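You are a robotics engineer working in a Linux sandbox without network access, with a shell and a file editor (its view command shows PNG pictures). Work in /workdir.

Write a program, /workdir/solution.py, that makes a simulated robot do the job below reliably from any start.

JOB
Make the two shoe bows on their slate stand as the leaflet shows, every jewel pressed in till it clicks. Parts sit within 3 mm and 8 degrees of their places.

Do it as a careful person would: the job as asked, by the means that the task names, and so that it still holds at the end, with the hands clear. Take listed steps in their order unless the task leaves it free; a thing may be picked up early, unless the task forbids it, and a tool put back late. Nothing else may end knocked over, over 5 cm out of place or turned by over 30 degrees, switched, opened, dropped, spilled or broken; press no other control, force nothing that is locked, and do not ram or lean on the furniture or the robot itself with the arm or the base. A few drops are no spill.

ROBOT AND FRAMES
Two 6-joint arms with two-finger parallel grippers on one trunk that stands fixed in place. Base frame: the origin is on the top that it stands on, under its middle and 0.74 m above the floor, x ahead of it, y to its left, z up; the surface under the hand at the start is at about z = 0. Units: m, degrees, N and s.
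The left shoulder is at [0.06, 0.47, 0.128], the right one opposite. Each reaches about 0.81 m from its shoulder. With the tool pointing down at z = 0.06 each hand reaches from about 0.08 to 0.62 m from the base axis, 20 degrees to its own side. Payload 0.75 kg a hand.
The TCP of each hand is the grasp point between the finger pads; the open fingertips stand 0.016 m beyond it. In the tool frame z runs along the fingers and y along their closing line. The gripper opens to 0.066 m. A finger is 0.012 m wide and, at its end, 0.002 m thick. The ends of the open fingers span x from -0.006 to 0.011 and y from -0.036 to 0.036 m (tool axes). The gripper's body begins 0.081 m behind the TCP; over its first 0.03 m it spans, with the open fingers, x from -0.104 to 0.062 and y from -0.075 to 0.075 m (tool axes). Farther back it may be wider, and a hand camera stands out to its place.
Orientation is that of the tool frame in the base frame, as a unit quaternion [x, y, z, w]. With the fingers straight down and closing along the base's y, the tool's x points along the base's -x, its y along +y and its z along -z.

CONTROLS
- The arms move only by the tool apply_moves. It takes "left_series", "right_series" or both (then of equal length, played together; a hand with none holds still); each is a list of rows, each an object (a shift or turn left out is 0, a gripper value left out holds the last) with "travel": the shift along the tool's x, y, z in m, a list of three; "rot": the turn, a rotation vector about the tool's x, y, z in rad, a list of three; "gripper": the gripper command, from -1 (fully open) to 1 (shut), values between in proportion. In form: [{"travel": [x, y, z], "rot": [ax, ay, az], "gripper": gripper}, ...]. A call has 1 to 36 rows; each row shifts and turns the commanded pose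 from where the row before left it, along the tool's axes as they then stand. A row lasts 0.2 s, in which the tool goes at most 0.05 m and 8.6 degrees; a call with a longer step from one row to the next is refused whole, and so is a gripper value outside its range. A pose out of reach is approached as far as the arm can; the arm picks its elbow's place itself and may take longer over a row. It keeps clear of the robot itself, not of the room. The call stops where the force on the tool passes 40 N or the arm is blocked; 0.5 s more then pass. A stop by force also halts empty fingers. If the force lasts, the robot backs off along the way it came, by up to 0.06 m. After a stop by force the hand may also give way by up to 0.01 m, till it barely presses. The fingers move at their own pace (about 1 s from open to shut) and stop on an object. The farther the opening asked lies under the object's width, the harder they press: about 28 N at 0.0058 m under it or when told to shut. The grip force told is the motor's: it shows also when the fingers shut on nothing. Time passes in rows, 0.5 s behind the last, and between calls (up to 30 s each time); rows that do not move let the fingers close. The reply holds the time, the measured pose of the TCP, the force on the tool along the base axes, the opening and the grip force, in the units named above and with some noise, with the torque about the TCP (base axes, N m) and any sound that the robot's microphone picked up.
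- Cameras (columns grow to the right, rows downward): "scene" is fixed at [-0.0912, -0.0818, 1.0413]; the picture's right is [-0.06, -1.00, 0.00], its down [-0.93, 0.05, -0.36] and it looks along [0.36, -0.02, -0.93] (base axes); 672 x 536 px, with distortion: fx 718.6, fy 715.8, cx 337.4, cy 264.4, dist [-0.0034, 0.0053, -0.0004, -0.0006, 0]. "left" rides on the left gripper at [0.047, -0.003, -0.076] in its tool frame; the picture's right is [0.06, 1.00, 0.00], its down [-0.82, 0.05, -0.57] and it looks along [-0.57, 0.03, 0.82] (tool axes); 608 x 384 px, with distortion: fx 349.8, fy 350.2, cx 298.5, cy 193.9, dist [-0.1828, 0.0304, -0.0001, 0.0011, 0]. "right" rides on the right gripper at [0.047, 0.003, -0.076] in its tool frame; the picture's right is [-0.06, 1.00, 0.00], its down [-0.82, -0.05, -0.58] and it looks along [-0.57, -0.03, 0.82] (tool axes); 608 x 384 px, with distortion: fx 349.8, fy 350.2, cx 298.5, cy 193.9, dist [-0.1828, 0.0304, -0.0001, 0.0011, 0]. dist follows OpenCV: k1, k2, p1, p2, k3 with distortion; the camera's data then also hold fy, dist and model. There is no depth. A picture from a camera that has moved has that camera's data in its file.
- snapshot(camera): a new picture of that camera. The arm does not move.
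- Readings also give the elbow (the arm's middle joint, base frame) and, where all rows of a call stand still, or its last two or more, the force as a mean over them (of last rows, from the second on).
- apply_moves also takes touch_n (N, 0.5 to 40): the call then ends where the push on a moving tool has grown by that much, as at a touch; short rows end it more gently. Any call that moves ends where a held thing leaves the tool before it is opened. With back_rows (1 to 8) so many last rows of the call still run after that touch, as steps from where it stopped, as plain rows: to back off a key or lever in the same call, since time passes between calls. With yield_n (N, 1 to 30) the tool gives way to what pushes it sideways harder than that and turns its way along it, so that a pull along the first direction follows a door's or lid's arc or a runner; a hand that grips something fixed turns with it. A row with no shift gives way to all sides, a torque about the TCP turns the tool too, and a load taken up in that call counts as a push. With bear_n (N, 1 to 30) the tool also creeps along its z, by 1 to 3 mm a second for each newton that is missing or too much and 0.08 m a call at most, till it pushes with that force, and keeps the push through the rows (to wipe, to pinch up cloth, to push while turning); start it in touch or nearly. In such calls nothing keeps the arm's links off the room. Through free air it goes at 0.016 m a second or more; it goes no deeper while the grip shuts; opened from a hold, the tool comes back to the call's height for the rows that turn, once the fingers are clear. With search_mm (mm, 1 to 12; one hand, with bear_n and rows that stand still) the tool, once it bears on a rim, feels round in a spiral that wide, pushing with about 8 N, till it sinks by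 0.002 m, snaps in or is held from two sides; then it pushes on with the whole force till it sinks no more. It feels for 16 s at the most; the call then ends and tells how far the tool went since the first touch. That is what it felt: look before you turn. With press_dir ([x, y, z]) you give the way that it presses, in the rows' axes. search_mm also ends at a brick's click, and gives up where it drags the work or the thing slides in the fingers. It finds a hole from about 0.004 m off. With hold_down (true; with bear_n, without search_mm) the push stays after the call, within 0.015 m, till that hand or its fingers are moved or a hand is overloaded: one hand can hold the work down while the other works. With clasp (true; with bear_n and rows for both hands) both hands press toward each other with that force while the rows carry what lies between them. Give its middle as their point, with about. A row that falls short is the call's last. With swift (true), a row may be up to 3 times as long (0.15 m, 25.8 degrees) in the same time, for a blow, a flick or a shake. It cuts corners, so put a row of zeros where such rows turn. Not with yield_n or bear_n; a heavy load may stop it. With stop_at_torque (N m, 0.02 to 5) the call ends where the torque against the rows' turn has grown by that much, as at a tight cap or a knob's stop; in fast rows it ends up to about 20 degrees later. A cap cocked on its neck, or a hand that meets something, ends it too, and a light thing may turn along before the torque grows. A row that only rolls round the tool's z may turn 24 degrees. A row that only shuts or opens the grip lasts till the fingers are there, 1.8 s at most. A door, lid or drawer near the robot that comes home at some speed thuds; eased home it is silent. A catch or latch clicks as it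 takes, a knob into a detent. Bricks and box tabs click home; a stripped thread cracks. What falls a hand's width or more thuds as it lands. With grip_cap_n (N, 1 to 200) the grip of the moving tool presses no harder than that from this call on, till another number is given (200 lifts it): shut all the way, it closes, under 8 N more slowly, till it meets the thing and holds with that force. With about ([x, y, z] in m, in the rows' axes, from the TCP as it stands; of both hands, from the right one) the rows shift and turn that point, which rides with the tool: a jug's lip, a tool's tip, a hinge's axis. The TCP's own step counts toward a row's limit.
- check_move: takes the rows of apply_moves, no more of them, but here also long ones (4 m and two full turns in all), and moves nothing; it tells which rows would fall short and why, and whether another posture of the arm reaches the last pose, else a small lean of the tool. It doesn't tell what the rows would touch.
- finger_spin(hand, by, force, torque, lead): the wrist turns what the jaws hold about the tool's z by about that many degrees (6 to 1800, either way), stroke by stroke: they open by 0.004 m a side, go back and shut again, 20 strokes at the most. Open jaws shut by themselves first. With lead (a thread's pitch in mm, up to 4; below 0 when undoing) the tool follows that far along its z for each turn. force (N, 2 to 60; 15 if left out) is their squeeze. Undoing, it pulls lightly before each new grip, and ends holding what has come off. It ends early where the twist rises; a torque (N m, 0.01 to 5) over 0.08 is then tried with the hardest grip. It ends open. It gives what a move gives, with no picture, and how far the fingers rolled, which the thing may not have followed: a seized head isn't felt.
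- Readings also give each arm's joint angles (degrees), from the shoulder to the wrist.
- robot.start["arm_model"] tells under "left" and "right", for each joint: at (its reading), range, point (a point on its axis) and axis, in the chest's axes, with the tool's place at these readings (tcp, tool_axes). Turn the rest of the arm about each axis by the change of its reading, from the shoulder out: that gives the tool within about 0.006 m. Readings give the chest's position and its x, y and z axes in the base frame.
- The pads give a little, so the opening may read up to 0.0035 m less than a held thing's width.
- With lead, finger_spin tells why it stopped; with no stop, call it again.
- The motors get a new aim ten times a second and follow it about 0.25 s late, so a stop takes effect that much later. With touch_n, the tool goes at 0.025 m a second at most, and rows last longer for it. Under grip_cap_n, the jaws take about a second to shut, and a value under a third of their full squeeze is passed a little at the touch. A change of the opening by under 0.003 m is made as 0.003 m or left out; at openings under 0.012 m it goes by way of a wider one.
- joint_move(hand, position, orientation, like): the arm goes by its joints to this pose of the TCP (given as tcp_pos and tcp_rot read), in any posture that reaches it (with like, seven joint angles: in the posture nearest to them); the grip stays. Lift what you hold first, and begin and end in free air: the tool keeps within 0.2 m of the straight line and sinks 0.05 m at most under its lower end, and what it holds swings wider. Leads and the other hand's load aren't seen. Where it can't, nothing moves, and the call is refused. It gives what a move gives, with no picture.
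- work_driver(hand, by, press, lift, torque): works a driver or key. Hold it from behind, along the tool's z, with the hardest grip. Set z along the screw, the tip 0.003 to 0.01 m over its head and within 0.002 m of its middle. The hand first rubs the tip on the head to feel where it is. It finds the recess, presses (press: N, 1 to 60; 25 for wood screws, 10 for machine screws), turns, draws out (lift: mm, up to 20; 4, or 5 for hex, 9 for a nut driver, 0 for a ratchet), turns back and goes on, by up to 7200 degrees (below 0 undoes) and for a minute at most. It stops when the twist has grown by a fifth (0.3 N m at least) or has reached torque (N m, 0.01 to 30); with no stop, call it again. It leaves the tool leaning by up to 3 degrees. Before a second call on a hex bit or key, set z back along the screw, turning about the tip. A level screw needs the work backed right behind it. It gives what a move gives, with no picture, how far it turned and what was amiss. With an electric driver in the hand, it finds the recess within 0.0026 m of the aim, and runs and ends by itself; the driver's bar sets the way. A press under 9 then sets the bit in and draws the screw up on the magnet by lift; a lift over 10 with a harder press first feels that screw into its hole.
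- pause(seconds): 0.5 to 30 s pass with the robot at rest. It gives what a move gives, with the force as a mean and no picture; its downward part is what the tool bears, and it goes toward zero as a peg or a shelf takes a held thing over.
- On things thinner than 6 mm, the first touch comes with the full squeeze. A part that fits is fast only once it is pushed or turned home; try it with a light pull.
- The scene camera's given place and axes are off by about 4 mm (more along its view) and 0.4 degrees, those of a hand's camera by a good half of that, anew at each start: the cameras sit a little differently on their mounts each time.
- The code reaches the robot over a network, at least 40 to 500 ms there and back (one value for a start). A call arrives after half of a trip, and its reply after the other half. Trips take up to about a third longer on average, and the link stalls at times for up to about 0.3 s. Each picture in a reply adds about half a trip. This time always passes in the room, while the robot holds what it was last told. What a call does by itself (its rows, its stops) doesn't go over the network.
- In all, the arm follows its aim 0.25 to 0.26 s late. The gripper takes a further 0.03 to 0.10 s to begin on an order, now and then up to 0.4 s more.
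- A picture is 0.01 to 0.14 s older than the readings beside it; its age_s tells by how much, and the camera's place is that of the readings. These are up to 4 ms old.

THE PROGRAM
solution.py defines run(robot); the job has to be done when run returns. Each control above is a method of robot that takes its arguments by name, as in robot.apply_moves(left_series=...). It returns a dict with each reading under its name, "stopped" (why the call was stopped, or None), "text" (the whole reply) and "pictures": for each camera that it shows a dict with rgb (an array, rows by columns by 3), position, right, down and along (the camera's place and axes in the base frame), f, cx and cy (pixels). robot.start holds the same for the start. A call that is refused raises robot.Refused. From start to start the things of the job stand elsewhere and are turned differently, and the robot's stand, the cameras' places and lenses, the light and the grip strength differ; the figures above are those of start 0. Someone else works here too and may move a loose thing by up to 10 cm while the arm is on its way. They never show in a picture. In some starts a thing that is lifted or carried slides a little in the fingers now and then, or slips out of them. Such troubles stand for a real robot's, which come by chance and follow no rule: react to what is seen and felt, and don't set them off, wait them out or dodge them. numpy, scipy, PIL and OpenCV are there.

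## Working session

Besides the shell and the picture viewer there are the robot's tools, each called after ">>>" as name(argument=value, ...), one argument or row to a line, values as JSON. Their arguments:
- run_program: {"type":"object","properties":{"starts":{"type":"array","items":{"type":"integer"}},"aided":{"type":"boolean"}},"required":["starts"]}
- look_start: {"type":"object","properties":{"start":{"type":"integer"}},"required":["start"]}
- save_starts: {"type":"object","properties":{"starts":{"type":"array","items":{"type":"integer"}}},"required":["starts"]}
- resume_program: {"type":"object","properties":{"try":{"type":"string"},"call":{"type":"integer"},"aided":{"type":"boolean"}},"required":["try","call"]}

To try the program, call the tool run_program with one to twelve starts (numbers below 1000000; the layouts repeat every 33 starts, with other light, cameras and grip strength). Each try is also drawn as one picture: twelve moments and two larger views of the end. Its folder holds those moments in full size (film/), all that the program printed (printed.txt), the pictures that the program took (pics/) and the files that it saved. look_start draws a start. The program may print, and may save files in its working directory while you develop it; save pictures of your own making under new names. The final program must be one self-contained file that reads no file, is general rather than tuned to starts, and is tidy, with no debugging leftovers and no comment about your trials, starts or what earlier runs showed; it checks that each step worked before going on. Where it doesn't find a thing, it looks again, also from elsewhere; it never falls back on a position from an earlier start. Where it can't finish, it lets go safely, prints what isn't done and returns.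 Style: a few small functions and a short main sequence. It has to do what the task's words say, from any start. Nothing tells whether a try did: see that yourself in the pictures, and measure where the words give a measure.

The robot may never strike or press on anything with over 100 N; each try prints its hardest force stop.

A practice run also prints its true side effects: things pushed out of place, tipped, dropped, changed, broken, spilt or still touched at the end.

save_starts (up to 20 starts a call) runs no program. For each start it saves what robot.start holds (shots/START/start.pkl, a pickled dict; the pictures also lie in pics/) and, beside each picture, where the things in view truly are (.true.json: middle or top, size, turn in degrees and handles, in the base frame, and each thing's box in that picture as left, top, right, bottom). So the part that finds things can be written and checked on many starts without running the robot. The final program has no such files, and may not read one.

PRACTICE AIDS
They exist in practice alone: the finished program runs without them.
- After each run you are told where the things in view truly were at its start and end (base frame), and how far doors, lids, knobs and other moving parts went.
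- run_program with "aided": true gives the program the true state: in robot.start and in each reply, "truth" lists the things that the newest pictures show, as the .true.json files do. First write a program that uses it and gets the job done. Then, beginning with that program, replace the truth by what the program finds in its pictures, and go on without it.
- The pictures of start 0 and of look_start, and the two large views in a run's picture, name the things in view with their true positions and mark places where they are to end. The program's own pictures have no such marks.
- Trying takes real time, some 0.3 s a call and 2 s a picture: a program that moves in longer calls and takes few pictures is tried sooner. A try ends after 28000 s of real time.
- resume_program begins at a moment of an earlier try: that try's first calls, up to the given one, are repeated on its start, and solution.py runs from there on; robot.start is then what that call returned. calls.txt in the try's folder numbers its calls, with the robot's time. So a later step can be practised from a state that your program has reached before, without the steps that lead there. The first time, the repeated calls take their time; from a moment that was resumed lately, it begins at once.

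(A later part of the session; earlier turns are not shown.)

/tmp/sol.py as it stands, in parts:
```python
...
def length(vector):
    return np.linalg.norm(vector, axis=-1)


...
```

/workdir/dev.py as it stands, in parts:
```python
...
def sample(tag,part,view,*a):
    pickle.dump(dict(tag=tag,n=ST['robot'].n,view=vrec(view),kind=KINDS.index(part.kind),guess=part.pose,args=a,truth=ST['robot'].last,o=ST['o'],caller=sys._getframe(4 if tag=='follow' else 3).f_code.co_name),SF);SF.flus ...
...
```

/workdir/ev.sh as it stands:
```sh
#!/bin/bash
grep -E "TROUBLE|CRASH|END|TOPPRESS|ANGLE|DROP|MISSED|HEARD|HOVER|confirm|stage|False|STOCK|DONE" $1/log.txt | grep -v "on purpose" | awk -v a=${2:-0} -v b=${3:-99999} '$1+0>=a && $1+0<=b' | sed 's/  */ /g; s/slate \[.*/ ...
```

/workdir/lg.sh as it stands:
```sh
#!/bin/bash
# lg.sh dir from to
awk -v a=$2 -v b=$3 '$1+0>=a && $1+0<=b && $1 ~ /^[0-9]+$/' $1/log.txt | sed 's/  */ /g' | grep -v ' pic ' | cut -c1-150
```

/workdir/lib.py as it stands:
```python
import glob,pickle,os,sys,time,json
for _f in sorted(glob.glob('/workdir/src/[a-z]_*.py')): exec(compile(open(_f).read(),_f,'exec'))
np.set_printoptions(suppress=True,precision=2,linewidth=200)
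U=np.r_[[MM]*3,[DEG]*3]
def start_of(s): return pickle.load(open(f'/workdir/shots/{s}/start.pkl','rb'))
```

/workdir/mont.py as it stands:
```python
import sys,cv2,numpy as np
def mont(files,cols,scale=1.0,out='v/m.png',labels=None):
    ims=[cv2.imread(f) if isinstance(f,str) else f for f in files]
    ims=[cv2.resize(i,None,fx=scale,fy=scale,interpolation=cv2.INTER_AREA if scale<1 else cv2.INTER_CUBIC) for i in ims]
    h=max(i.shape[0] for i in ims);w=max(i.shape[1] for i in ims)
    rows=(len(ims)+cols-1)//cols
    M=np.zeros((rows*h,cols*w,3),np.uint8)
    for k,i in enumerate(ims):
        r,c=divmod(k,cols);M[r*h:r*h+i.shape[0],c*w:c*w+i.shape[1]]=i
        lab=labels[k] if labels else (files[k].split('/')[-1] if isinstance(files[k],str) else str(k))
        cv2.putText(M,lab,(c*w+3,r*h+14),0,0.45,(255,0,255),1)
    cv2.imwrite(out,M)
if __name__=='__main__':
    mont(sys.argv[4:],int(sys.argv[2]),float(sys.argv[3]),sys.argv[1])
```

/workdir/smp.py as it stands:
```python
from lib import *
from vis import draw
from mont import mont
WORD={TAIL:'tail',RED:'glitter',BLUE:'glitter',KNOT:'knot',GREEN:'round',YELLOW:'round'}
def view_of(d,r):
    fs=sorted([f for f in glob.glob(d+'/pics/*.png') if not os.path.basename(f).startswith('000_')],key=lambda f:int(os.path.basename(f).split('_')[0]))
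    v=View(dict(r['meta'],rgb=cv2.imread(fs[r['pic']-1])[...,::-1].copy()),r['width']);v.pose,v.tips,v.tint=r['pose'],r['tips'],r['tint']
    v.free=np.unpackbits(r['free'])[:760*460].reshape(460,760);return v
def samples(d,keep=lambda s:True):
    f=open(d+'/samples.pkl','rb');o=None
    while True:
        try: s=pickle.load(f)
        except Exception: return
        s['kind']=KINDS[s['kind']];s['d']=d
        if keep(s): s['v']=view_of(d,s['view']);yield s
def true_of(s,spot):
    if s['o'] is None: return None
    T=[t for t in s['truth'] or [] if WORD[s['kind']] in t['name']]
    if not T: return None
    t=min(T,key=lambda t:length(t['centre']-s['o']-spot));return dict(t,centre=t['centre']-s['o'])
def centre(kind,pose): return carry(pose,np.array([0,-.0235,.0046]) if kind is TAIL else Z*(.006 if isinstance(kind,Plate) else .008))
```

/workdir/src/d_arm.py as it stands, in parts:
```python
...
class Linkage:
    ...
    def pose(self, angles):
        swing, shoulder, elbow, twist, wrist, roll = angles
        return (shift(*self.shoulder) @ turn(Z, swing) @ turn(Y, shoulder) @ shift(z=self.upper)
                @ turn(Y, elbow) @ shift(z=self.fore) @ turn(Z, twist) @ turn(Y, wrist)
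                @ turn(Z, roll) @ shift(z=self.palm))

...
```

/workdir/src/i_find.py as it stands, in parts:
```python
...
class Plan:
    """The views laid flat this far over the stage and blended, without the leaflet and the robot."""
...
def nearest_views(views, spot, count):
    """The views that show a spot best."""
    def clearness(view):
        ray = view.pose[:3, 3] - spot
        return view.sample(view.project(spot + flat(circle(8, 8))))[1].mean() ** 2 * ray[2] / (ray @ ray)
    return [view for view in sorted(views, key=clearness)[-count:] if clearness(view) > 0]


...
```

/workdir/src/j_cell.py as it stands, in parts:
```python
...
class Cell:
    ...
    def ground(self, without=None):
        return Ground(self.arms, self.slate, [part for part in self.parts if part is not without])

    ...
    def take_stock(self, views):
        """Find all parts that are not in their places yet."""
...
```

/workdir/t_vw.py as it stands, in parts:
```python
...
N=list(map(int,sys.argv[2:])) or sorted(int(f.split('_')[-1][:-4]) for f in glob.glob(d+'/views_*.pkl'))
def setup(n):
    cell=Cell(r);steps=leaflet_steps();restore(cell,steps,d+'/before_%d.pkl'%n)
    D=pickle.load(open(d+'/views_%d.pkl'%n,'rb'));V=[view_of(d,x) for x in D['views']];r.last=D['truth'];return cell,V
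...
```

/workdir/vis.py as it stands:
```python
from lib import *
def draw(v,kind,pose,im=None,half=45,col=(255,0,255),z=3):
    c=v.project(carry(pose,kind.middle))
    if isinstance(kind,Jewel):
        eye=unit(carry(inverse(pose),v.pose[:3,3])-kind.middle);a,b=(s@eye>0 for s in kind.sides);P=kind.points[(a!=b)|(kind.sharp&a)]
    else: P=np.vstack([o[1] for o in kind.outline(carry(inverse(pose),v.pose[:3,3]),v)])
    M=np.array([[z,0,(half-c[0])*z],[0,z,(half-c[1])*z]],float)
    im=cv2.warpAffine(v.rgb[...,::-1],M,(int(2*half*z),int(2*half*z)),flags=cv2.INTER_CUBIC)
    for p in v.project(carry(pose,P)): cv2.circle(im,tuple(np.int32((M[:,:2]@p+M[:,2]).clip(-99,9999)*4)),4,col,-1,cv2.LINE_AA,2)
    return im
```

>>> run_program(
  starts=[7,18,22,23,26,27,28,19],
  aided=true,
)

```text
start 7: the program ran to its end; ended at 1080 s after 574 calls; force stops 0; side effects: none; picture: runs/023_start7/film.png
truly, at the start (base frame, m): ribbon tail middle [0.24, 0.232, 0.015], turned -95.0 degrees; glitter bow middle [0.48, -0.363, 0.016], turned 146.0 degrees; ribbon tail middle [0.305, -0.327, 0.015], turned 76.0 degrees; glitter bow middle [0.365, 0.204, 0.016], turned -29.0 degrees; knot jewel middle [0.47, -0.075, 0.018], turned -90.0 degrees; knot jewel middle [0.506, -0.171, 0.011], turned 1.0 degrees; round jewel middle [0.366, 0.037, 0.018], turned -44.0 degrees; round jewel middle [0.474, -0.217, 0.018], turned -50.0 degrees; round jewel middle [0.365, -0.239, 0.018], turned -133.0 degrees; round jewel middle [0.47, 0.066, 0.018], turned -25.0 degrees; round jewel middle [0.401, -0.165, 0.018], turned 123.0 degrees; round jewel middle [0.39, -0.051, 0.018], turned 90.0 degrees; round jewel middle [0.421, -0.218, 0.018], turned 31.0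 degrees; round jewel middle [0.378, -0.013, 0.018], turned -101.0 degrees; slate bow stand middle [0.283, -0.08, 0.028], turned -90.0 degrees; bow project board middle [0.345, -0.08, 0.005], turned -90.0 degrees
truly, at the end (base frame, m): ribbon tail middle [0.278, 0.003, 0.027], turned -89.0 degrees; glitter bow middle [0.302, 0.003, 0.037], turned -90.0 degrees; ribbon tail middle [0.278, -0.163, 0.027], turned -90.0 degrees; glitter bow middle [0.301, -0.162, 0.037], turned -89.0 degrees; knot jewel middle [0.301, 0.003, 0.048], turned -90.0 degrees; knot jewel middle [0.302, -0.163, 0.048], turned 90.0 degrees; round jewel middle [0.302, -0.023, 0.048], turned 11.0 degrees; round jewel middle [0.301, -0.136, 0.048], turned -78.0 degrees; round jewel middle [0.301, -0.188, 0.048], turned -173.0 degrees; round jewel middle [0.302, 0.029, 0.048], turned -59.0 degrees; round jewel middle [0.3, -0.112, 0.048], turned 111.0 degrees; round jewel middle [0.302, -0.047, 0.048], turned 57.0 degrees; round jewel middle [0.302, -0.212, 0.048], turned 34.0 degrees; round jewel middle [0.302, 0.053, 0.048], turned -118.0 degrees; slate bow stand middle [0.284, -0.08, 0.028], turned -90.0 degrees; blue t-shirt middle [0.38, -0.695, 0.036], its own corners (two of the hem, then the upper outer ends) [[0.375, -0.616, 0.005], [0.383, -0.688, 0.005], [0.281, -0.744, 0.005], [0.456, -0.64, 0.005]], the middle of its top edge [0.357, -0.779, 0.009], 20% lying open
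Both bows stand on the slate, and every jewel has clicked home.

start 18: the program ran to its end; ended at 1174 s after 592 calls; force stops 0; side effects: none; picture: runs/023_start18/film.png
truly, at the start (base frame, m): ribbon tail middle [0.239, 0.251, 0.015], turned 175.0 degrees; glitter bow middle [0.419, -0.378, 0.016], turned 4.0 degrees; ribbon tail middle [0.234, -0.424, 0.015], turned 44.0 degrees; glitter bow middle [0.434, 0.286, 0.016], turned 147.0 degrees; knot jewel middle [0.475, 0.1, 0.018], turned -94.0 degrees; knot jewel middle [0.42, -0.23, 0.018], turned -90.0 degrees; round jewel middle [0.379, -0.179, 0.018], turned 90.0 degrees; round jewel middle [0.42, 0.118, 0.018], turned 105.0 degrees; round jewel middle [0.395, -0.129, 0.018], turned 83.0 degrees; round jewel middle [0.46, -0.201, 0.018], turned -131.0 degrees; round jewel middle [0.437, -0.092, 0.018], turned 165.0 degrees; round jewel middle [0.384, -0.012, 0.018], turned -128.0 degrees; round jewel middle [0.481, -0.128, 0.018], turned -6.0 degrees; round jewel middle [0.511, -0.313, 0.008], turned 36.0 degrees; slate bow stand middle [0.283, -0.08, 0.028], turned -90.0 degrees; bow project board middle [0.345, -0.08, 0.005], turned -90.0 degrees
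truly, at the end (base frame, m): ribbon tail middle [0.278, 0.002, 0.027], turned -89.0 degrees; glitter bow middle [0.302, 0.003, 0.037], turned 92.0 degrees; ribbon tail middle [0.279, -0.162, 0.027], turned -90.0 degrees; glitter bow middle [0.302, -0.163, 0.037], turned -90.0 degrees; knot jewel middle [0.302, 0.003, 0.048], turned -90.0 degrees; knot jewel middle [0.302, -0.163, 0.048], turned -90.0 degrees; round jewel middle [0.302, -0.137, 0.048], turned 45.0 degrees; round jewel middle [0.301, 0.029, 0.048], turned 152.0 degrees; round jewel middle [0.303, -0.023, 0.048], turned 39.0 degrees; round jewel middle [0.302, -0.189, 0.048], turned -100.0 degrees; round jewel middle [0.304, -0.047, 0.048], turned 153.0 degrees; round jewel middle [0.3, 0.053, 0.048], turned 172.0 degrees; round jewel middle [0.302, -0.113, 0.048], turned -20.0 degrees; round jewel middle [0.303, -0.213, 0.048], turned 74.0 degrees; napkin middle [0.341, 0.511, 0.016], its own corners [[0.477, 0.509, 0.001], [0.377, 0.469, 0.002], [0.251, 0.572, 0.001], [0.357, 0.633, 0.001]], 31% lying open; slate bow stand middle [0.284, -0.08, 0.028], turned -90.0 degrees
Trouble: the green jewel is no longer where it was seen.
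Trouble: the right arm stopped in row 36 (right hand): the held thing left the tool; the commanded pose is now the measured one.
Both bows stand on the slate, and every jewel has clicked home.

start 22: the program ran to its end; ended at 1269 s after 615 calls; force stops 0; side effects: none; picture: runs/023_start22/film.png
truly, at the start (base frame, m): ribbon tail middle [0.244, 0.192, 0.015], turned -155.0 degrees; glitter bow middle [0.41, -0.432, 0.016], turned 61.0 degrees; ribbon tail middle [0.234, -0.317, 0.015], turned -129.0 degrees; glitter bow middle [0.383, 0.258, 0.016], turned 1.0 degrees; knot jewel middle [0.477, 0.063, 0.018], turned 101.0 degrees; knot jewel middle [0.482, 0.114, 0.018], turned -134.0 degrees; round jewel middle [0.394, 0.079, 0.018], turned -158.0 degrees; round jewel middle [0.468, -0.231, 0.018], turned -58.0 degrees; round jewel middle [0.363, -0.268, 0.018], turned 6.0 degrees; round jewel middle [0.478, -0.197, 0.018], turned -49.0 degrees; round jewel middle [0.479, -0.104, 0.018], turned 89.0 degrees; round jewel middle [0.39, -0.051, 0.018], turned 90.0 degrees; round jewel middle [0.506, -0.051, 0.01], turned 162.0 degrees; round jewel middle [0.378, -0.131, 0.018], turned 81.0 degrees; slate bow stand middle [0.283, -0.08, 0.028], turned -90.0 degrees; bow project board middle [0.345, -0.08, 0.005], turned -90.0 degrees
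truly, at the end (base frame, m): ribbon tail middle [0.278, 0.002, 0.027], turned -89.0 degrees; glitter bow middle [0.302, 0.003, 0.037], turned 90.0 degrees; ribbon tail middle [0.278, -0.164, 0.027], turned -89.0 degrees; glitter bow middle [0.302, -0.162, 0.037], turned -88.0 degrees; knot jewel middle [0.302, -0.163, 0.048], turned 89.0 degrees; knot jewel middle [0.301, 0.003, 0.048], turned -90.0 degrees; round jewel middle [0.302, 0.029, 0.048], turned -113.0 degrees; round jewel middle [0.301, -0.136, 0.048], turned 38.0 degrees; round jewel middle [0.302, -0.188, 0.048], turned 97.0 degrees; round jewel middle [0.302, -0.023, 0.048], turned -34.0 degrees; round jewel middle [0.3, -0.112, 0.048], turned 19.0 degrees; round jewel middle [0.302, 0.053, 0.048], turned 119.0 degrees; round jewel middle [0.302, -0.047, 0.048], turned -100.0 degrees; round jewel middle [0.303, -0.212, 0.048], turned 130.0 degrees; blue t-shirt middle [0.38, -0.695, 0.036], its own corners (two of the hem, then the upper outer ends) [[0.375, -0.616, 0.005], [0.383, -0.688, 0.005], [0.281, -0.744, 0.005], [0.456, -0.64, 0.005]], the middle of its top edge [0.357, -0.779, 0.009], 20% lying open; laundry tub middle [0.37, -0.692, 0.045], turned 0.0 degrees
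Trouble: the left arm stopped in row 10 (left hand): the held thing left the tool; the commanded pose is now the measured one.
Trouble: the blue bow does not sit in its place.
Both bows stand on the slate, and every jewel has clicked home.

start 23: the program ran to its end; ended at 858 s after 501 calls; force stops 0; side effects: none; picture: runs/023_start23/film.png
truly, at the start (base frame, m): ribbon tail middle [0.2, 0.35, 0.014], turned -104.0 degrees; glitter bow middle [0.39, -0.314, 0.016], turned 114.0 degrees; ribbon tail middle [0.213, -0.283, 0.015], turned 34.0 degrees; glitter bow middle [0.471, 0.295, 0.016], turned 179.0 degrees; knot jewel middle [0.421, 0.125, 0.018], turned 15.0 degrees; knot jewel middle [0.433, 0.054, 0.018], turned 135.0 degrees; round jewel middle [0.378, -0.115, 0.018], turned -99.0 degrees; round jewel middle [0.401, -0.047, 0.018], turned 3.0 degrees; round jewel middle [0.353, 0.207, 0.018], turned -126.0 degrees; round jewel middle [0.477, -0.09, 0.018], turned -134.0 degrees; round jewel middle [0.444, 0.203, 0.018], turned 85.0 degrees; round jewel middle [0.39, -0.159, 0.018], turned 110.0 degrees; round jewel middle [0.442, -0.177, 0.018], turned 1.0 degrees; round jewel middle [0.505, -0.217, 0.009], turned 85.0 degrees; slate bow stand middle [0.283, 0.02, 0.028], turned -90.0 degrees; bow project board middle [0.345, 0.02, 0.005], turned -90.0 degrees
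truly, at the end (base frame, m): ribbon tail middle [0.277, 0.103, 0.027], turned -90.0 degrees; glitter bow middle [0.301, 0.103, 0.037], turned 90.0 degrees; ribbon tail middle [0.278, -0.063, 0.027], turned -90.0 degrees; glitter bow middle [0.301, -0.064, 0.037], turned 90.0 degrees; knot jewel middle [0.301, 0.103, 0.048], turned -90.0 degrees; knot jewel middle [0.301, -0.063, 0.048], turned 90.0 degrees; round jewel middle [0.301, -0.09, 0.048], turned -11.0 degrees; round jewel middle [0.301, 0.077, 0.048], turned 51.0 degrees; round jewel middle [0.301, 0.129, 0.048], turned 99.0 degrees; round jewel middle [0.301, -0.038, 0.048], turned 166.0 degrees; round jewel middle [0.301, 0.153, 0.048], turned -94.0 degrees; round jewel middle [0.301, 0.053, 0.048], turned 140.0 degrees; round jewel middle [0.301, -0.014, 0.048], turned 75.0 degrees; round jewel middle [0.301, -0.114, 0.048], turned 78.0 degrees; blue t-shirt middle [0.38, -0.595, 0.036], its own corners (two of the hem, then the upper outer ends) [[0.375, -0.516, 0.005], [0.383, -0.588, 0.005], [0.281, -0.644, 0.005], [0.456, -0.54, 0.005]], the middle of its top edge [0.357, -0.679, 0.009], 20% lying open; laundry tub middle [0.37, -0.592, 0.045], turned 0.0 degrees
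Both bows stand on the slate, and every jewel has clicked home.

start 26: the program ran to its end; ended at 1158 s after 595 calls; force stops 0; side effects: none; picture: runs/023_start26/film.png
truly, at the start (base frame, m): ribbon tail middle [0.278, 0.278, 0.015], turned 55.0 degrees; glitter bow middle [0.38, -0.422, 0.016], turned -74.0 degrees; ribbon tail middle [0.192, -0.356, 0.012], turned -106.0 degrees; glitter bow middle [0.463, 0.218, 0.016], turned 81.0 degrees; knot jewel middle [0.481, 0.076, 0.018], turned -22.0 degrees; knot jewel middle [0.446, -0.23, 0.018], turned 165.0 degrees; round jewel middle [0.367, 0.032, 0.018], turned 74.0 degrees; round jewel middle [0.505, 0.018, 0.008], turned 169.0 degrees; round jewel middle [0.386, 0.085, 0.018], turned -145.0 degrees; round jewel middle [0.505, -0.237, 0.008], turned -39.0 degrees; round jewel middle [0.435, -0.034, 0.018], turned -158.0 degrees; round jewel middle [0.39, -0.051, 0.018], turned 90.0 degrees; round jewel middle [0.453, 0.12, 0.018], turned -138.0 degrees; round jewel middle [0.366, -0.219, 0.018], turned -108.0 degrees; slate bow stand middle [0.283, -0.08, 0.028], turned -90.0 degrees; bow project board middle [0.345, -0.08, 0.005], turned -90.0 degrees
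truly, at the end (base frame, m): ribbon tail middle [0.278, 0.002, 0.027], turned -89.0 degrees; glitter bow middle [0.302, 0.003, 0.037], turned -90.0 degrees; ribbon tail middle [0.279, -0.162, 0.027], turned -90.0 degrees; glitter bow middle [0.302, -0.163, 0.037], turned 90.0 degrees; knot jewel middle [0.301, 0.003, 0.048], turned -90.0 degrees; knot jewel middle [0.302, -0.163, 0.048], turned -90.0 degrees; round jewel middle [0.302, -0.023, 0.048], turned 14.0 degrees; round jewel middle [0.302, -0.137, 0.048], turned -128.0 degrees; round jewel middle [0.301, 0.029, 0.048], turned 144.0 degrees; round jewel middle [0.302, -0.189, 0.048], turned -35.0 degrees; round jewel middle [0.302, -0.047, 0.048], turned -143.0 degrees; round jewel middle [0.302, -0.113, 0.048], turned 164.0 degrees; round jewel middle [0.301, 0.053, 0.048], turned 177.0 degrees; round jewel middle [0.302, -0.213, 0.048], turned -20.0 degrees; blue t-shirt middle [0.38, -0.695, 0.036], its own corners (two of the hem, then the upper outer ends) [[0.375, -0.616, 0.005], [0.383, -0.688, 0.005], [0.281, -0.744, 0.005], [0.456, -0.64, 0.005]], the middle of its top edge [0.357, -0.779, 0.009], 20% lying open; laundry tub middle [0.37, -0.692, 0.045], turned 0.0 degrees
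Trouble: the right arm stopped in row 6 (right hand): the held thing left the tool; the commanded pose is now the measured one.
Both bows stand on the slate, and every jewel has clicked home.

start 27: the program ran to its end; ended at 1502 s after 732 calls; force stops 0; side effects: none; picture: runs/023_start27/film.png
truly, at the start (base frame, m): ribbon tail middle [0.213, 0.37, 0.015], turned -136.0 degrees; glitter bow middle [0.344, -0.352, 0.016], turned -32.0 degrees; ribbon tail middle [0.18, -0.267, 0.011], turned -70.0 degrees; glitter bow middle [0.461, 0.334, 0.016], turned 35.0 degrees; knot jewel middle [0.449, 0.215, 0.018], turned -162.0 degrees; knot jewel middle [0.442, 0.132, 0.018], turned 17.0 degrees; round jewel middle [0.383, 0.154, 0.018], turned -31.0 degrees; round jewel middle [0.405, 0.219, 0.018], turned -80.0 degrees; round jewel middle [0.386, -0.113, 0.018], turned 174.0 degrees; round jewel middle [0.456, 0.173, 0.018], turned 2.0 degrees; round jewel middle [0.446, -0.01, 0.018], turned -105.0 degrees; round jewel middle [0.375, 0.06, 0.018], turned 174.0 degrees; round jewel middle [0.505, 0.049, 0.009], turned -133.0 degrees; round jewel middle [0.39, -0.067, 0.018], turned 90.0 degrees; blue t-shirt middle [0.379, -0.595, 0.036], its own corners (two of the hem, then the upper outer ends) [[0.375, -0.516, 0.005], [0.383, -0.588, 0.005], [0.281, -0.644, 0.005], [0.456, -0.54, 0.005]], the middle of its top edge [0.356, -0.679, 0.009], 20% lying open; laundry tub middle [0.37, -0.592, 0.045], turned 0.0 degrees
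truly, at the end (base frame, m): ribbon tail middle [0.277, 0.103, 0.027], turned -91.0 degrees; glitter bow middle [0.344, -0.352, 0.016], turned -32.0 degrees; ribbon tail middle [0.096, -0.243, 0.005], turned -70.0 degrees; glitter bow middle [0.461, 0.334, 0.016], turned 35.0 degrees; knot jewel middle [0.449, 0.215, 0.018], turned -162.0 degrees; knot jewel middle [0.442, 0.132, 0.018], turned 17.0 degrees; round jewel middle [0.383, 0.154, 0.018], turned -31.0 degrees; round jewel middle [0.405, 0.219, 0.018], turned -80.0 degrees; round jewel middle [0.386, -0.113, 0.018], turned 174.0 degrees; round jewel middle [0.456, 0.173, 0.018], turned 2.0 degrees; round jewel middle [0.446, -0.01, 0.018], turned -105.0 degrees; round jewel middle [0.375, 0.06, 0.018], turned 174.0 degrees; round jewel middle [0.505, 0.049, 0.009], turned -133.0 degrees; round jewel middle [0.39, -0.067, 0.018], turned 90.0 degrees; napkin middle [0.341, 0.611, 0.016], its own corners [[0.477, 0.609, 0.001], [0.377, 0.569, 0.002], [0.251, 0.672, 0.001], [0.357, 0.733, 0.001]], 31% lying open; blue t-shirt middle [0.379, -0.595, 0.036], its own corners (two of the hem, then the upper outer ends) [[0.375, -0.516, 0.005], [0.383, -0.588, 0.005], [0.281, -0.644, 0.005], [0.456, -0.54, 0.005]], the middle of its top edge [0.356, -0.679, 0.009], 20% lying open
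Trouble: the tail is no longer where it was seen.
Trouble: the tail is no longer where it was seen.
Trouble: the tail is no longer where it was seen.
Trouble: the tail is no longer where it was seen.
Trouble: the tail is no longer where it was seen.
Trouble: the tail is no longer where it was seen.
Trouble: the tail is no longer where it was seen.
Trouble: the tail is no longer where it was seen.
Trouble: the tail is no longer where it was seen.
Trouble: the tail is no longer where it was seen.
Trouble: the tail is no longer where it was seen.
Trouble: the tail is no longer where it was seen.
Trouble: the tail is no longer where it was seen.
Trouble: the tail is no longer where it was seen.
Not done: tail, blue bow, red bow, knot jewel, knot jewel, green jewel, green jewel, green jewel, green jewel, yellow jewel, yellow jewel, yellow jewel, yellow jewel.

start 28: the program ran to its end; ended at 955 s after 573 calls; force stops 0; side effects: none; picture: runs/023_start28/film.png
truly, at the start (base frame, m): ribbon tail middle [0.189, 0.155, 0.011], turned 134.0 degrees; glitter bow middle [0.341, -0.415, 0.016], turned -76.0 degrees; ribbon tail middle [0.184, -0.321, 0.011], turned -94.0 degrees; glitter bow middle [0.446, 0.244, 0.016], turned -138.0 degrees; knot jewel middle [0.473, -0.05, 0.018], turned 90.0 degrees; knot jewel middle [0.482, -0.147, 0.018], turned -77.0 degrees; round jewel middle [0.39, 0.007, 0.018], turned 90.0 degrees; round jewel middle [0.506, 0.0, 0.009], turned -145.0 degrees; round jewel middle [0.374, 0.046, 0.018], turned -47.0 degrees; round jewel middle [0.461, 0.064, 0.018], turned -24.0 degrees; round jewel middle [0.426, 0.079, 0.018], turned -74.0 degrees; round jewel middle [0.39, -0.051, 0.018], turned 90.0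 degrees; round jewel middle [0.447, -0.203, 0.018], turned -38.0 degrees; round jewel middle [0.503, -0.319, 0.009], turned 85.0 degrees; slate bow stand middle [0.283, -0.08, 0.028], turned -90.0 degrees; bow project board middle [0.345, -0.08, 0.005], turned -90.0 degrees
truly, at the end (base frame, m): ribbon tail middle [0.278, 0.003, 0.027], turned -91.0 degrees; glitter bow middle [0.301, 0.003, 0.037], turned -90.0 degrees; ribbon tail middle [0.279, -0.162, 0.027], turned -90.0 degrees; glitter bow middle [0.302, -0.162, 0.037], turned 91.0 degrees; knot jewel middle [0.302, 0.003, 0.048], turned 90.0 degrees; knot jewel middle [0.302, -0.163, 0.048], turned -90.0 degrees; round jewel middle [0.302, -0.136, 0.048], turned 123.0 degrees; round jewel middle [0.303, -0.188, 0.048], turned 175.0 degrees; round jewel middle [0.301, -0.023, 0.048], turned -124.0 degrees; round jewel middle [0.301, 0.029, 0.048], turned -74.0 degrees; round jewel middle [0.301, 0.053, 0.048], turned -145.0 degrees; round jewel middle [0.301, -0.047, 0.048], turned 50.0 degrees; round jewel middle [0.301, -0.112, 0.048], turned -36.0 degrees; round jewel middle [0.303, -0.212, 0.048], turned 77.0 degrees; slate bow stand middle [0.284, -0.08, 0.028], turned -90.0 degrees; blue t-shirt middle [0.379, -0.695, 0.036], its own corners (two of the hem, then the upper outer ends) [[0.375, -0.616, 0.005], [0.383, -0.688, 0.005], [0.281, -0.744, 0.005], [0.456, -0.64, 0.005]], the middle of its top edge [0.356, -0.779, 0.009], 20% lying open
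Both bows stand on the slate, and every jewel has clicked home.

start 19: the program ran to its end; ended at 962 s after 515 calls; force stops 0; side effects: none; picture: runs/023_start19/film.png
truly, at the start (base frame, m): ribbon tail middle [0.197, 0.198, 0.012], turned 156.0 degrees; glitter bow middle [0.344, -0.408, 0.016], turned 109.0 degrees; ribbon tail middle [0.222, -0.335, 0.015], turned 48.0 degrees; glitter bow middle [0.466, 0.194, 0.016], turned 94.0 degrees; knot jewel middle [0.42, 0.07, 0.018], turned -90.0 degrees; knot jewel middle [0.468, -0.035, 0.018], turned -180.0 degrees; round jewel middle [0.399, 0.109, 0.018], turned 14.0 degrees; round jewel middle [0.484, 0.063, 0.018], turned 113.0 degrees; round jewel middle [0.4, -0.094, 0.018], turned 59.0 degrees; round jewel middle [0.47, -0.149, 0.018], turned -179.0 degrees; round jewel middle [0.429, 0.003, 0.018], turned -85.0 degrees; round jewel middle [0.384, 0.012, 0.018], turned -82.0 degrees; round jewel middle [0.467, -0.218, 0.018], turned -54.0 degrees; round jewel middle [0.517, -0.314, 0.008], turned 1.0 degrees; slate bow stand middle [0.283, -0.08, 0.028], turned -90.0 degrees; bow project board middle [0.345, -0.08, 0.005], turned -90.0 degrees
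truly, at the end (base frame, m): ribbon tail middle [0.278, 0.002, 0.027], turned -89.0 degrees; glitter bow middle [0.302, 0.002, 0.037], turned 90.0 degrees; ribbon tail middle [0.279, -0.163, 0.027], turned -89.0 degrees; glitter bow middle [0.302, -0.163, 0.037], turned 91.0 degrees; knot jewel middle [0.301, 0.003, 0.048], turned -90.0 degrees; knot jewel middle [0.302, -0.163, 0.048], turned 90.0 degrees; round jewel middle [0.302, 0.028, 0.048], turned -76.0 degrees; round jewel middle [0.302, -0.024, 0.048], turned 81.0 degrees; round jewel middle [0.301, -0.137, 0.048], turned 19.0 degrees; round jewel middle [0.302, -0.189, 0.048], turned 140.0 degrees; round jewel middle [0.302, -0.048, 0.048], turned -85.0 degrees; round jewel middle [0.302, 0.052, 0.048], turned 8.0 degrees; round jewel middle [0.3, -0.113, 0.048], turned -56.0 degrees; round jewel middle [0.303, -0.213, 0.048], turned -147.0 degrees; blue t-shirt middle [0.38, -0.695, 0.036], its own corners (two of the hem, then the upper outer ends) [[0.375, -0.616, 0.005], [0.383, -0.688, 0.005], [0.281, -0.744, 0.005], [0.456, -0.64, 0.005]], the middle of its top edge [0.357, -0.779, 0.009], 20% lying open; laundry tub middle [0.37, -0.692, 0.045], turned 0.0 degrees
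Trouble: the yellow jewel is no longer where it was seen.
Both bows stand on the slate, and every jewel has clicked home.
```

```bash
cd /workdir; for s in 27 18 22 26 19; do echo == $s; ./ev.sh runs/023_start$s | grep -v -E "DONE|confirm True" | head -14; done; ./lg.sh runs/023_start27 70 76;  ./lg.sh runs/023_start27 118 124
```

```text
== 27
 48 STOCK 15s missing [] 
 73 follow tail False sh0.00/0 d [0. 0. 0. 0. 0. 0.] [-80.5 -272.4 12.3 y-69.8 t12.0] T[-187 -263 5] y-70 t0
 73 TROUBLE the tail is no longer where it was seen
120 STOCK 17s missing [] 
123 follow tail False sh0.21/25 d [0. 0. 0. 0. 0. 0.] [-156.6 -241.2 14.5 y-70.2 t5.2] T[-187 -263 5] y-70 t0
123 TROUBLE the tail is no longer where it was seen
170 STOCK 17s missing [] 
173 follow tail False sh0.22/26 d [0. 0. 0. 0. 0. 0.] [-165.5 -238.5 8.5 y-70.0 t4.6] T[-187 -263 5] y-70 t0
173 TROUBLE the tail is no longer where it was seen
220 STOCK 17s missing [] 
223 follow tail False sh0.26/31 d [0. 0. 0. 0. 0. 0.] [-163.2 -239.5 8.3 y-70.4 t4.7] T[-187 -263 5] y-70 t0
223 TROUBLE the tail is no longer where it was seen
270 STOCK 17s missing [] 
273 follow tail False sh0.23/27 d [0. 0. 0. 0. 0. 0.] [-157.2 -241.9 13.4 y-70.3 t5.3] T[-187 -263 5] y-70 t0
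== 18
 49 STOCK 20s missing [] 
 98 MOVE blue bow [150.9 366.2 10.3 y147.1 t1.1] left stage [-160.0 -19.8 0.0 y30.0 t0.0] lean 10 -> 10 
269 follow green jewel False sc-1.09 d [0. 0. 0. 0. 0. 0.] [176.8 -120.7 10.0 y135.0 t0.0] T[198 -48 18] y-6 t0
269 TROUBLE the green jewel is no longer where it was seen
315 STOCK 20s missing [] 
462 MOVE yellow jewel [228.2 -232.7 16.0 y135.5 t180.0] right stage [140.0 193.3 20.3 y-90.0 t100.0] lean 30 -> 50 
472 TROUBLE the right arm stopped in row 36 (right hand): the held thing left the tool; the commanded pose is now the measured one
519 STOCK 26s missing [] 
519 MOVE yellow jewel [137.2 199.3 24.5 y-94.3 t120.0] left stage [140.0 207.2 19.4 y-90.0 t90.0] lean 15 -> 15 
536 MOVE yellow jewel [139.8 205.3 19.4 y3.4 t90.0] right stage [140.2 -0.8 10.1 y-75.0 t10.0] lean 50 -> 30 
589 ANGLE blue bow 0.4 T[ 19 -83 37] y-90 t0
591 ANGLE red bow 1.7 T[19 83 37] y92 t0
592 END real 2026s cpu 121s
== 22
 49 STOCK 15s missing [] 
 91 MOVE blue bow [99.9 338.3 10.0 y0.5 t0.7] left stage [-160.0 212.1 0.0 y-60.0 t0.0] lean 1 -> 0 
 99 TROUBLE the left arm stopped in row 10 (left hand): the held thing left the tool; the commanded pose is now the measured one
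146 STOCK 13s missing [] 
193 post False [-0.08 -0.4 0. ] sh0.38
193 confirm False T[ 18 -82 37] y-90 t0
193 TROUBLE the blue bow does not sit in its place
239 STOCK 16s missing [] 
240 HOVER right [20.0 -82.1 66.8 y-90.7 t179.6]
241 MOVE knot jewel [194.7 143.2 10.0 y101.0 t0.0] left stage [140.0 72.1 10.0 y-150.0 t0.0] lean 15 -> 15 
522 MOVE yellow jewel [217.5 28.6 13.6 y172.2 t127.9] right stage [140.0 165.2 20.3 y-90.0 t100.0] lean 18 -> 45 
542 MOVE yellow jewel [139.9 162.8 19.4 y-4.9 t90.0] left stage [-159.5 -67.0 0.1 y60.0 t10.0] lean 50 -> 30 
591 ANGLE blue bow -3.4 T[ 19 -83 37] y-93 t0
592 HOVER right [13.1 -133.3 69.4 y-89.7 t179.5]
== 26
 56 STOCK 15s missing [] 
109 TROUBLE the right arm stopped in row 6 (right hand): the held thing left the tool; the commanded pose is now the measured one
162 STOCK 31s missing [] 
162 MOVE blue bow [179.5 298.0 10.2 y81.5 t1.3] left stage [-160.0 205.1 0.0 y-60.0 t0.0] lean 1 -> 0 
340 MOVE green jewel [222.2 97.8 16.0 y-129.8 t180.0] right stage [140.0 -107.9 17.9 y-90.0 t100.0] lean 45 -> 35 
360 MOVE green jewel [142.9 -106.0 16.9 y3.7 t90.0] right stage [140.0 -113.9 10.1 y90.0 t10.0] lean 45 -> 35 
405 MOVE green jewel [222.3 -157.2 16.0 y125.1 t180.0] right stage [140.0 -107.9 17.9 y-90.0 t100.0] lean 45 -> 35 
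425 MOVE green jewel [140.5 -106.4 16.9 y5.6 t90.0] right stage [-159.3 -73.6 0.2 y60.0 t15.0] lean 45 -> 30 
591 ANGLE blue bow -0.8 T[ 19 -83 37] y90 t0
594 ANGLE red bow 0.4 T[19 83 37] y-90 t0
595 END real 1894s cpu 103s
== 19
 42 STOCK 9s missing [] 
106 MOVE blue bow [182.9 274.2 10.1 y93.9 t1.3] left stage [-160.0 192.1 0.0 y-60.0 t0.0] lean 1 -> 0 
354 follow yellow jewel False sc-0.87 d [0. 0. 0. 0. 0. 0.] [184.2 -138.0 10.0 y120.0 t0.0] T[164 -78 18] y-45 t0
354 TROUBLE the yellow jewel is no longer where it was seen
394 STOCK 1s missing [] 
490 ANGLE blue bow -3.2 T[ 19 -83 37] y87 t0
491 HOVER right [15.7 -133.1 69.9 y-89.7 t179.8]
501 ANGLE blue bow 1.9 T[ 19 -83 37] y92 t0
502 HOVER right [21.3 -132.7 68.3 y-89.9 t179.9]
511 ANGLE blue bow 0.8 T[ 19 -83 37] y91 t0
514 ANGLE red bow 0.5 T[19 82 37] y90 t0
515 END real 1650s cpu 44s
 70 follow tail True sh0.83/97 d [ 0.7 -0.74 1.27 0.15 0.04 -0.77] [18.1 82.8 23.5 y-90.7 t0.2] T[-6 83 27] y-91 t0
 70 confirm True T[-6 83 27] y-91 t0
 70 DONE tail T[-6 83 27] y-91 t0 slate [0. 0.] y-90
 70 MOVE tail [-80.5 -272.4 12.3 y-69.8 t12.0] right final [17.5 -82.5 22.2 y-89.9 t0.0] lean 12 -> 0 grip [-19.7 -32.7 2.5] 0.1s
 72 swoop [ 2.69 0.06 2.01 -0.1 -0.79 -0.18] el131
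 73 follow tail False sh0.00/0 d [0. 0. 0. 0. 0. 0.] [-80.5 -272.4 12.3 y-69.8 t12.0] T[-187 -263 5] y-70 t0
 73 TROUBLE the tail is no longer where it was seen
 74 grip 66.0 -> 66.1 [-115.19 -265.51 34.05] F [-0.1 0. 1.6]
 75 lift: moved [-0.56 -0.78 35.78]
120 tipped? [222.33 29.33 8.94] 1.31 yellow jewel [217.8 29.4 14.5 y162.2 t139.1] T[222 29 9] y-133 t137
120 STOCK 17s missing [] 
120 MOVE tail [-156.6 -241.2 14.5 y-70.2 t5.2] right final [17.2 -83.1 22.0 y-90.1 t0.0] lean 5 -> 0 grip [-19.7 -32.7 2.5] 0.1s
122 swoop [ 0.07 -1.19 -1.02 -0.38 -0.1 0.1 ] el128
123 follow tail False sh0.21/25 d [0. 0. 0. 0. 0. 0.] [-156.6 -241.2 14.5 y-70.2 t5.2] T[-187 -263 5] y-70 t0
123 TROUBLE the tail is no longer where it was seen
124 grip 66.0 -> 66.1 [-194.08 -235.18 39.12] F [0. 0.7 1.4]
```

```bash
cd /workdir && ls runs/023_start27/views* | head -20 | paste -s; cat > t_19.py <<'P'
from t_vw import *
from mont import mont
from vis import draw
cell,V=setup(N[0]);ims=[];cell.close_ups=lambda s:V;cell.take_stock(V)
p=[p for p in cell.parts if p.kind is TAIL and not p.place][0]
for v in nearest_views(V,p.middle,6):
    v=copy(v);v.rgb=np.uint8(v.rgb*(.5+.5*(v.free[...,None]>0)))
    ims.append(draw(v,TAIL,p.pose,half=100,z=2))
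mont(ims,3,.8,'/workdir/v/m.png',['']*6)
P
python3 t_19.py runs/023_start27 114
```

```text
runs/023_start27/views_113.pkl	runs/023_start27/views_163.pkl	runs/023_start27/views_213.pkl	runs/023_start27/views_263.pkl	runs/023_start27/views_313.pkl	runs/023_start27/views_363.pkl	runs/023_start27/views_413.pkl	runs/023_start27/views_42.pkl	runs/023_start27/views_463.pkl	runs/023_start27/views_519.pkl	runs/023_start27/views_569.pkl	runs/023_start27/views_619.pkl	runs/023_start27/views_669.pkl	runs/023_start27/views_719.pklTraceback (most recent call last):
  File "/workdir/t_19.py", line 4, in <module>
    cell,V=setup(N[0]);ims=[];cell.close_ups=lambda s:V;cell.take_stock(V)
           ~~~~~^^^^^^
  File "/workdir/t_vw.py", line 10, in setup
    cell=Cell(r);steps=leaflet_steps();restore(cell,steps,d+'/before_%d.pkl'%n)
                                       ~~~~~~~^^^^^^^^^^^^^^^^^^^^^^^^^^^^^^^^^
  File "/workdir/dev.py", line 73, in restore
    S=pickle.load(open(file,'rb'));cell.slate=S['slate'];cell.active=cell.arms[S['active']];ST['o']=S['o']
                  ~~~~^^^^^^^^^^^
FileNotFoundError: [Errno 2] No such file or directory: '/workdir/runs/023_start27/before_114.pkl'
```

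View /workdir/v/m.png

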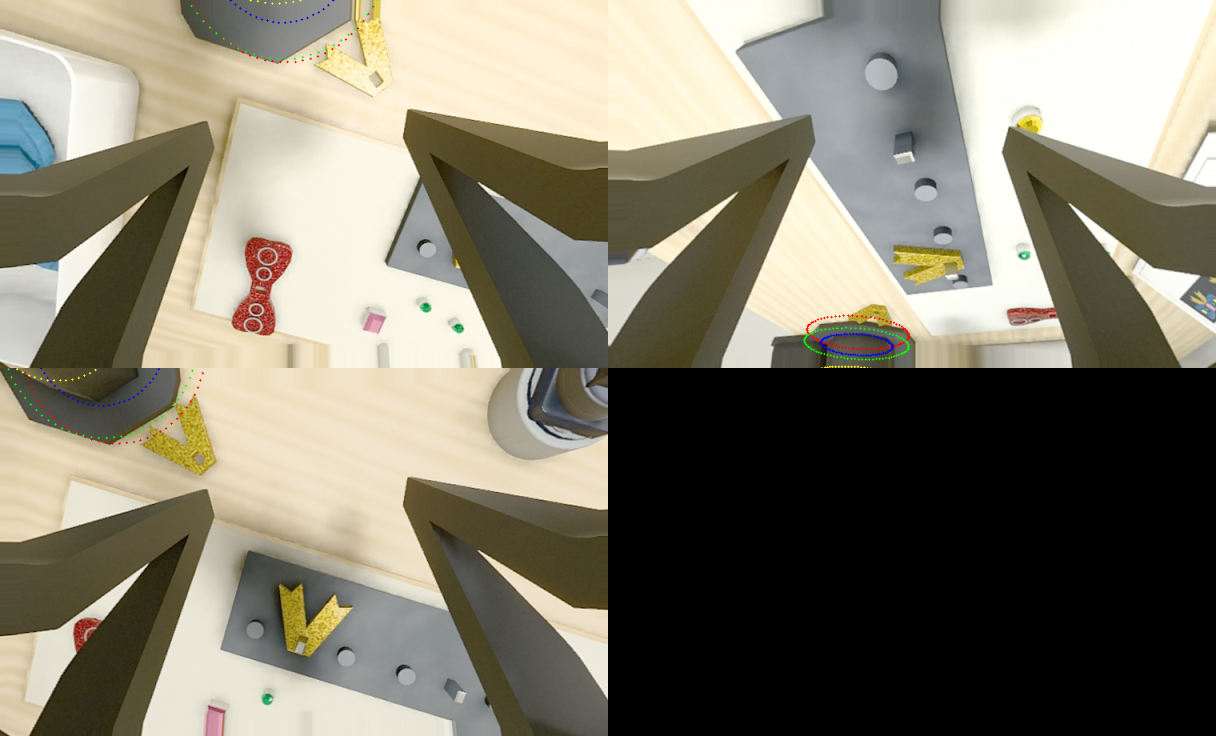

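```bash
cd /workdir && python3 t_19.py runs/023_start27 113
```

```text
(no output)
```

View /workdir/v/m.png

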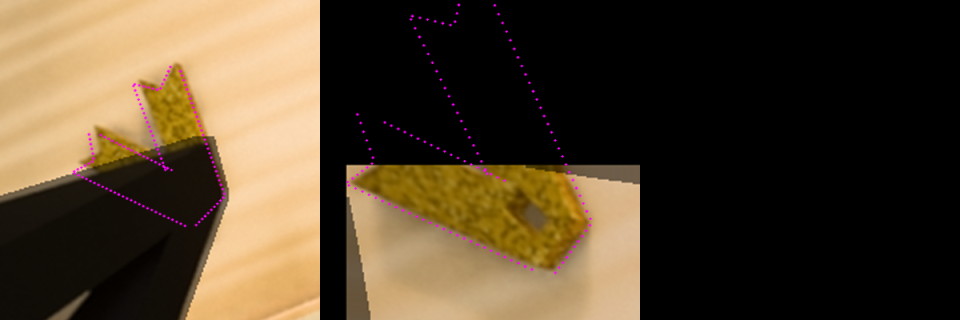

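```bash
cd /workdir && cat > t_cov.py <<'P'
from t_vw import *
import lib
def coverage(cell,V):
    plan=Plan(V,cell.ground(),5*MM);cnt=0
    for view,pix,w in plan.layers:
        eye=view.pose[:3,3];ray=eye-plan.points;steep=ray[...,2]/length(ray)
        cnt=cnt+(view.sample(pix)[1]&(w>0)&(steep>.6)&(length(ray)<.42))
    im=np.array([(0,0,200),(0,160,255),(0,220,220),(0,200,0)],np.uint8)[np.minimum(cnt,3)]*plan.open[...,None]
    for poly in (BOARD,SLATE): cv2.polylines(im,[np.int32((poly[:,1::-1]-plan.points[0,0,1::-1])/plan.CELL)],True,(255,255,255))
    return im[::-1,::-1]
if __name__=='__main__':
    ims=[coverage(*setup(n)) for n in N]
    cv2.imwrite('/workdir/v/'+os.environ.get('OUT','m')+'.png',np.vstack(ims))
P
OUT=a python3 t_cov.py runs/023_start27 42 113 163; OUT=b python3 t_cov.py runs/022_start18 42 96 178; python3 -c "
import cv2,numpy as np
cv2.imwrite('v/m.png',np.hstack([cv2.imread('v/a.png'),cv2.imread('v/b.png')]))"
```

```text
(no output)
```

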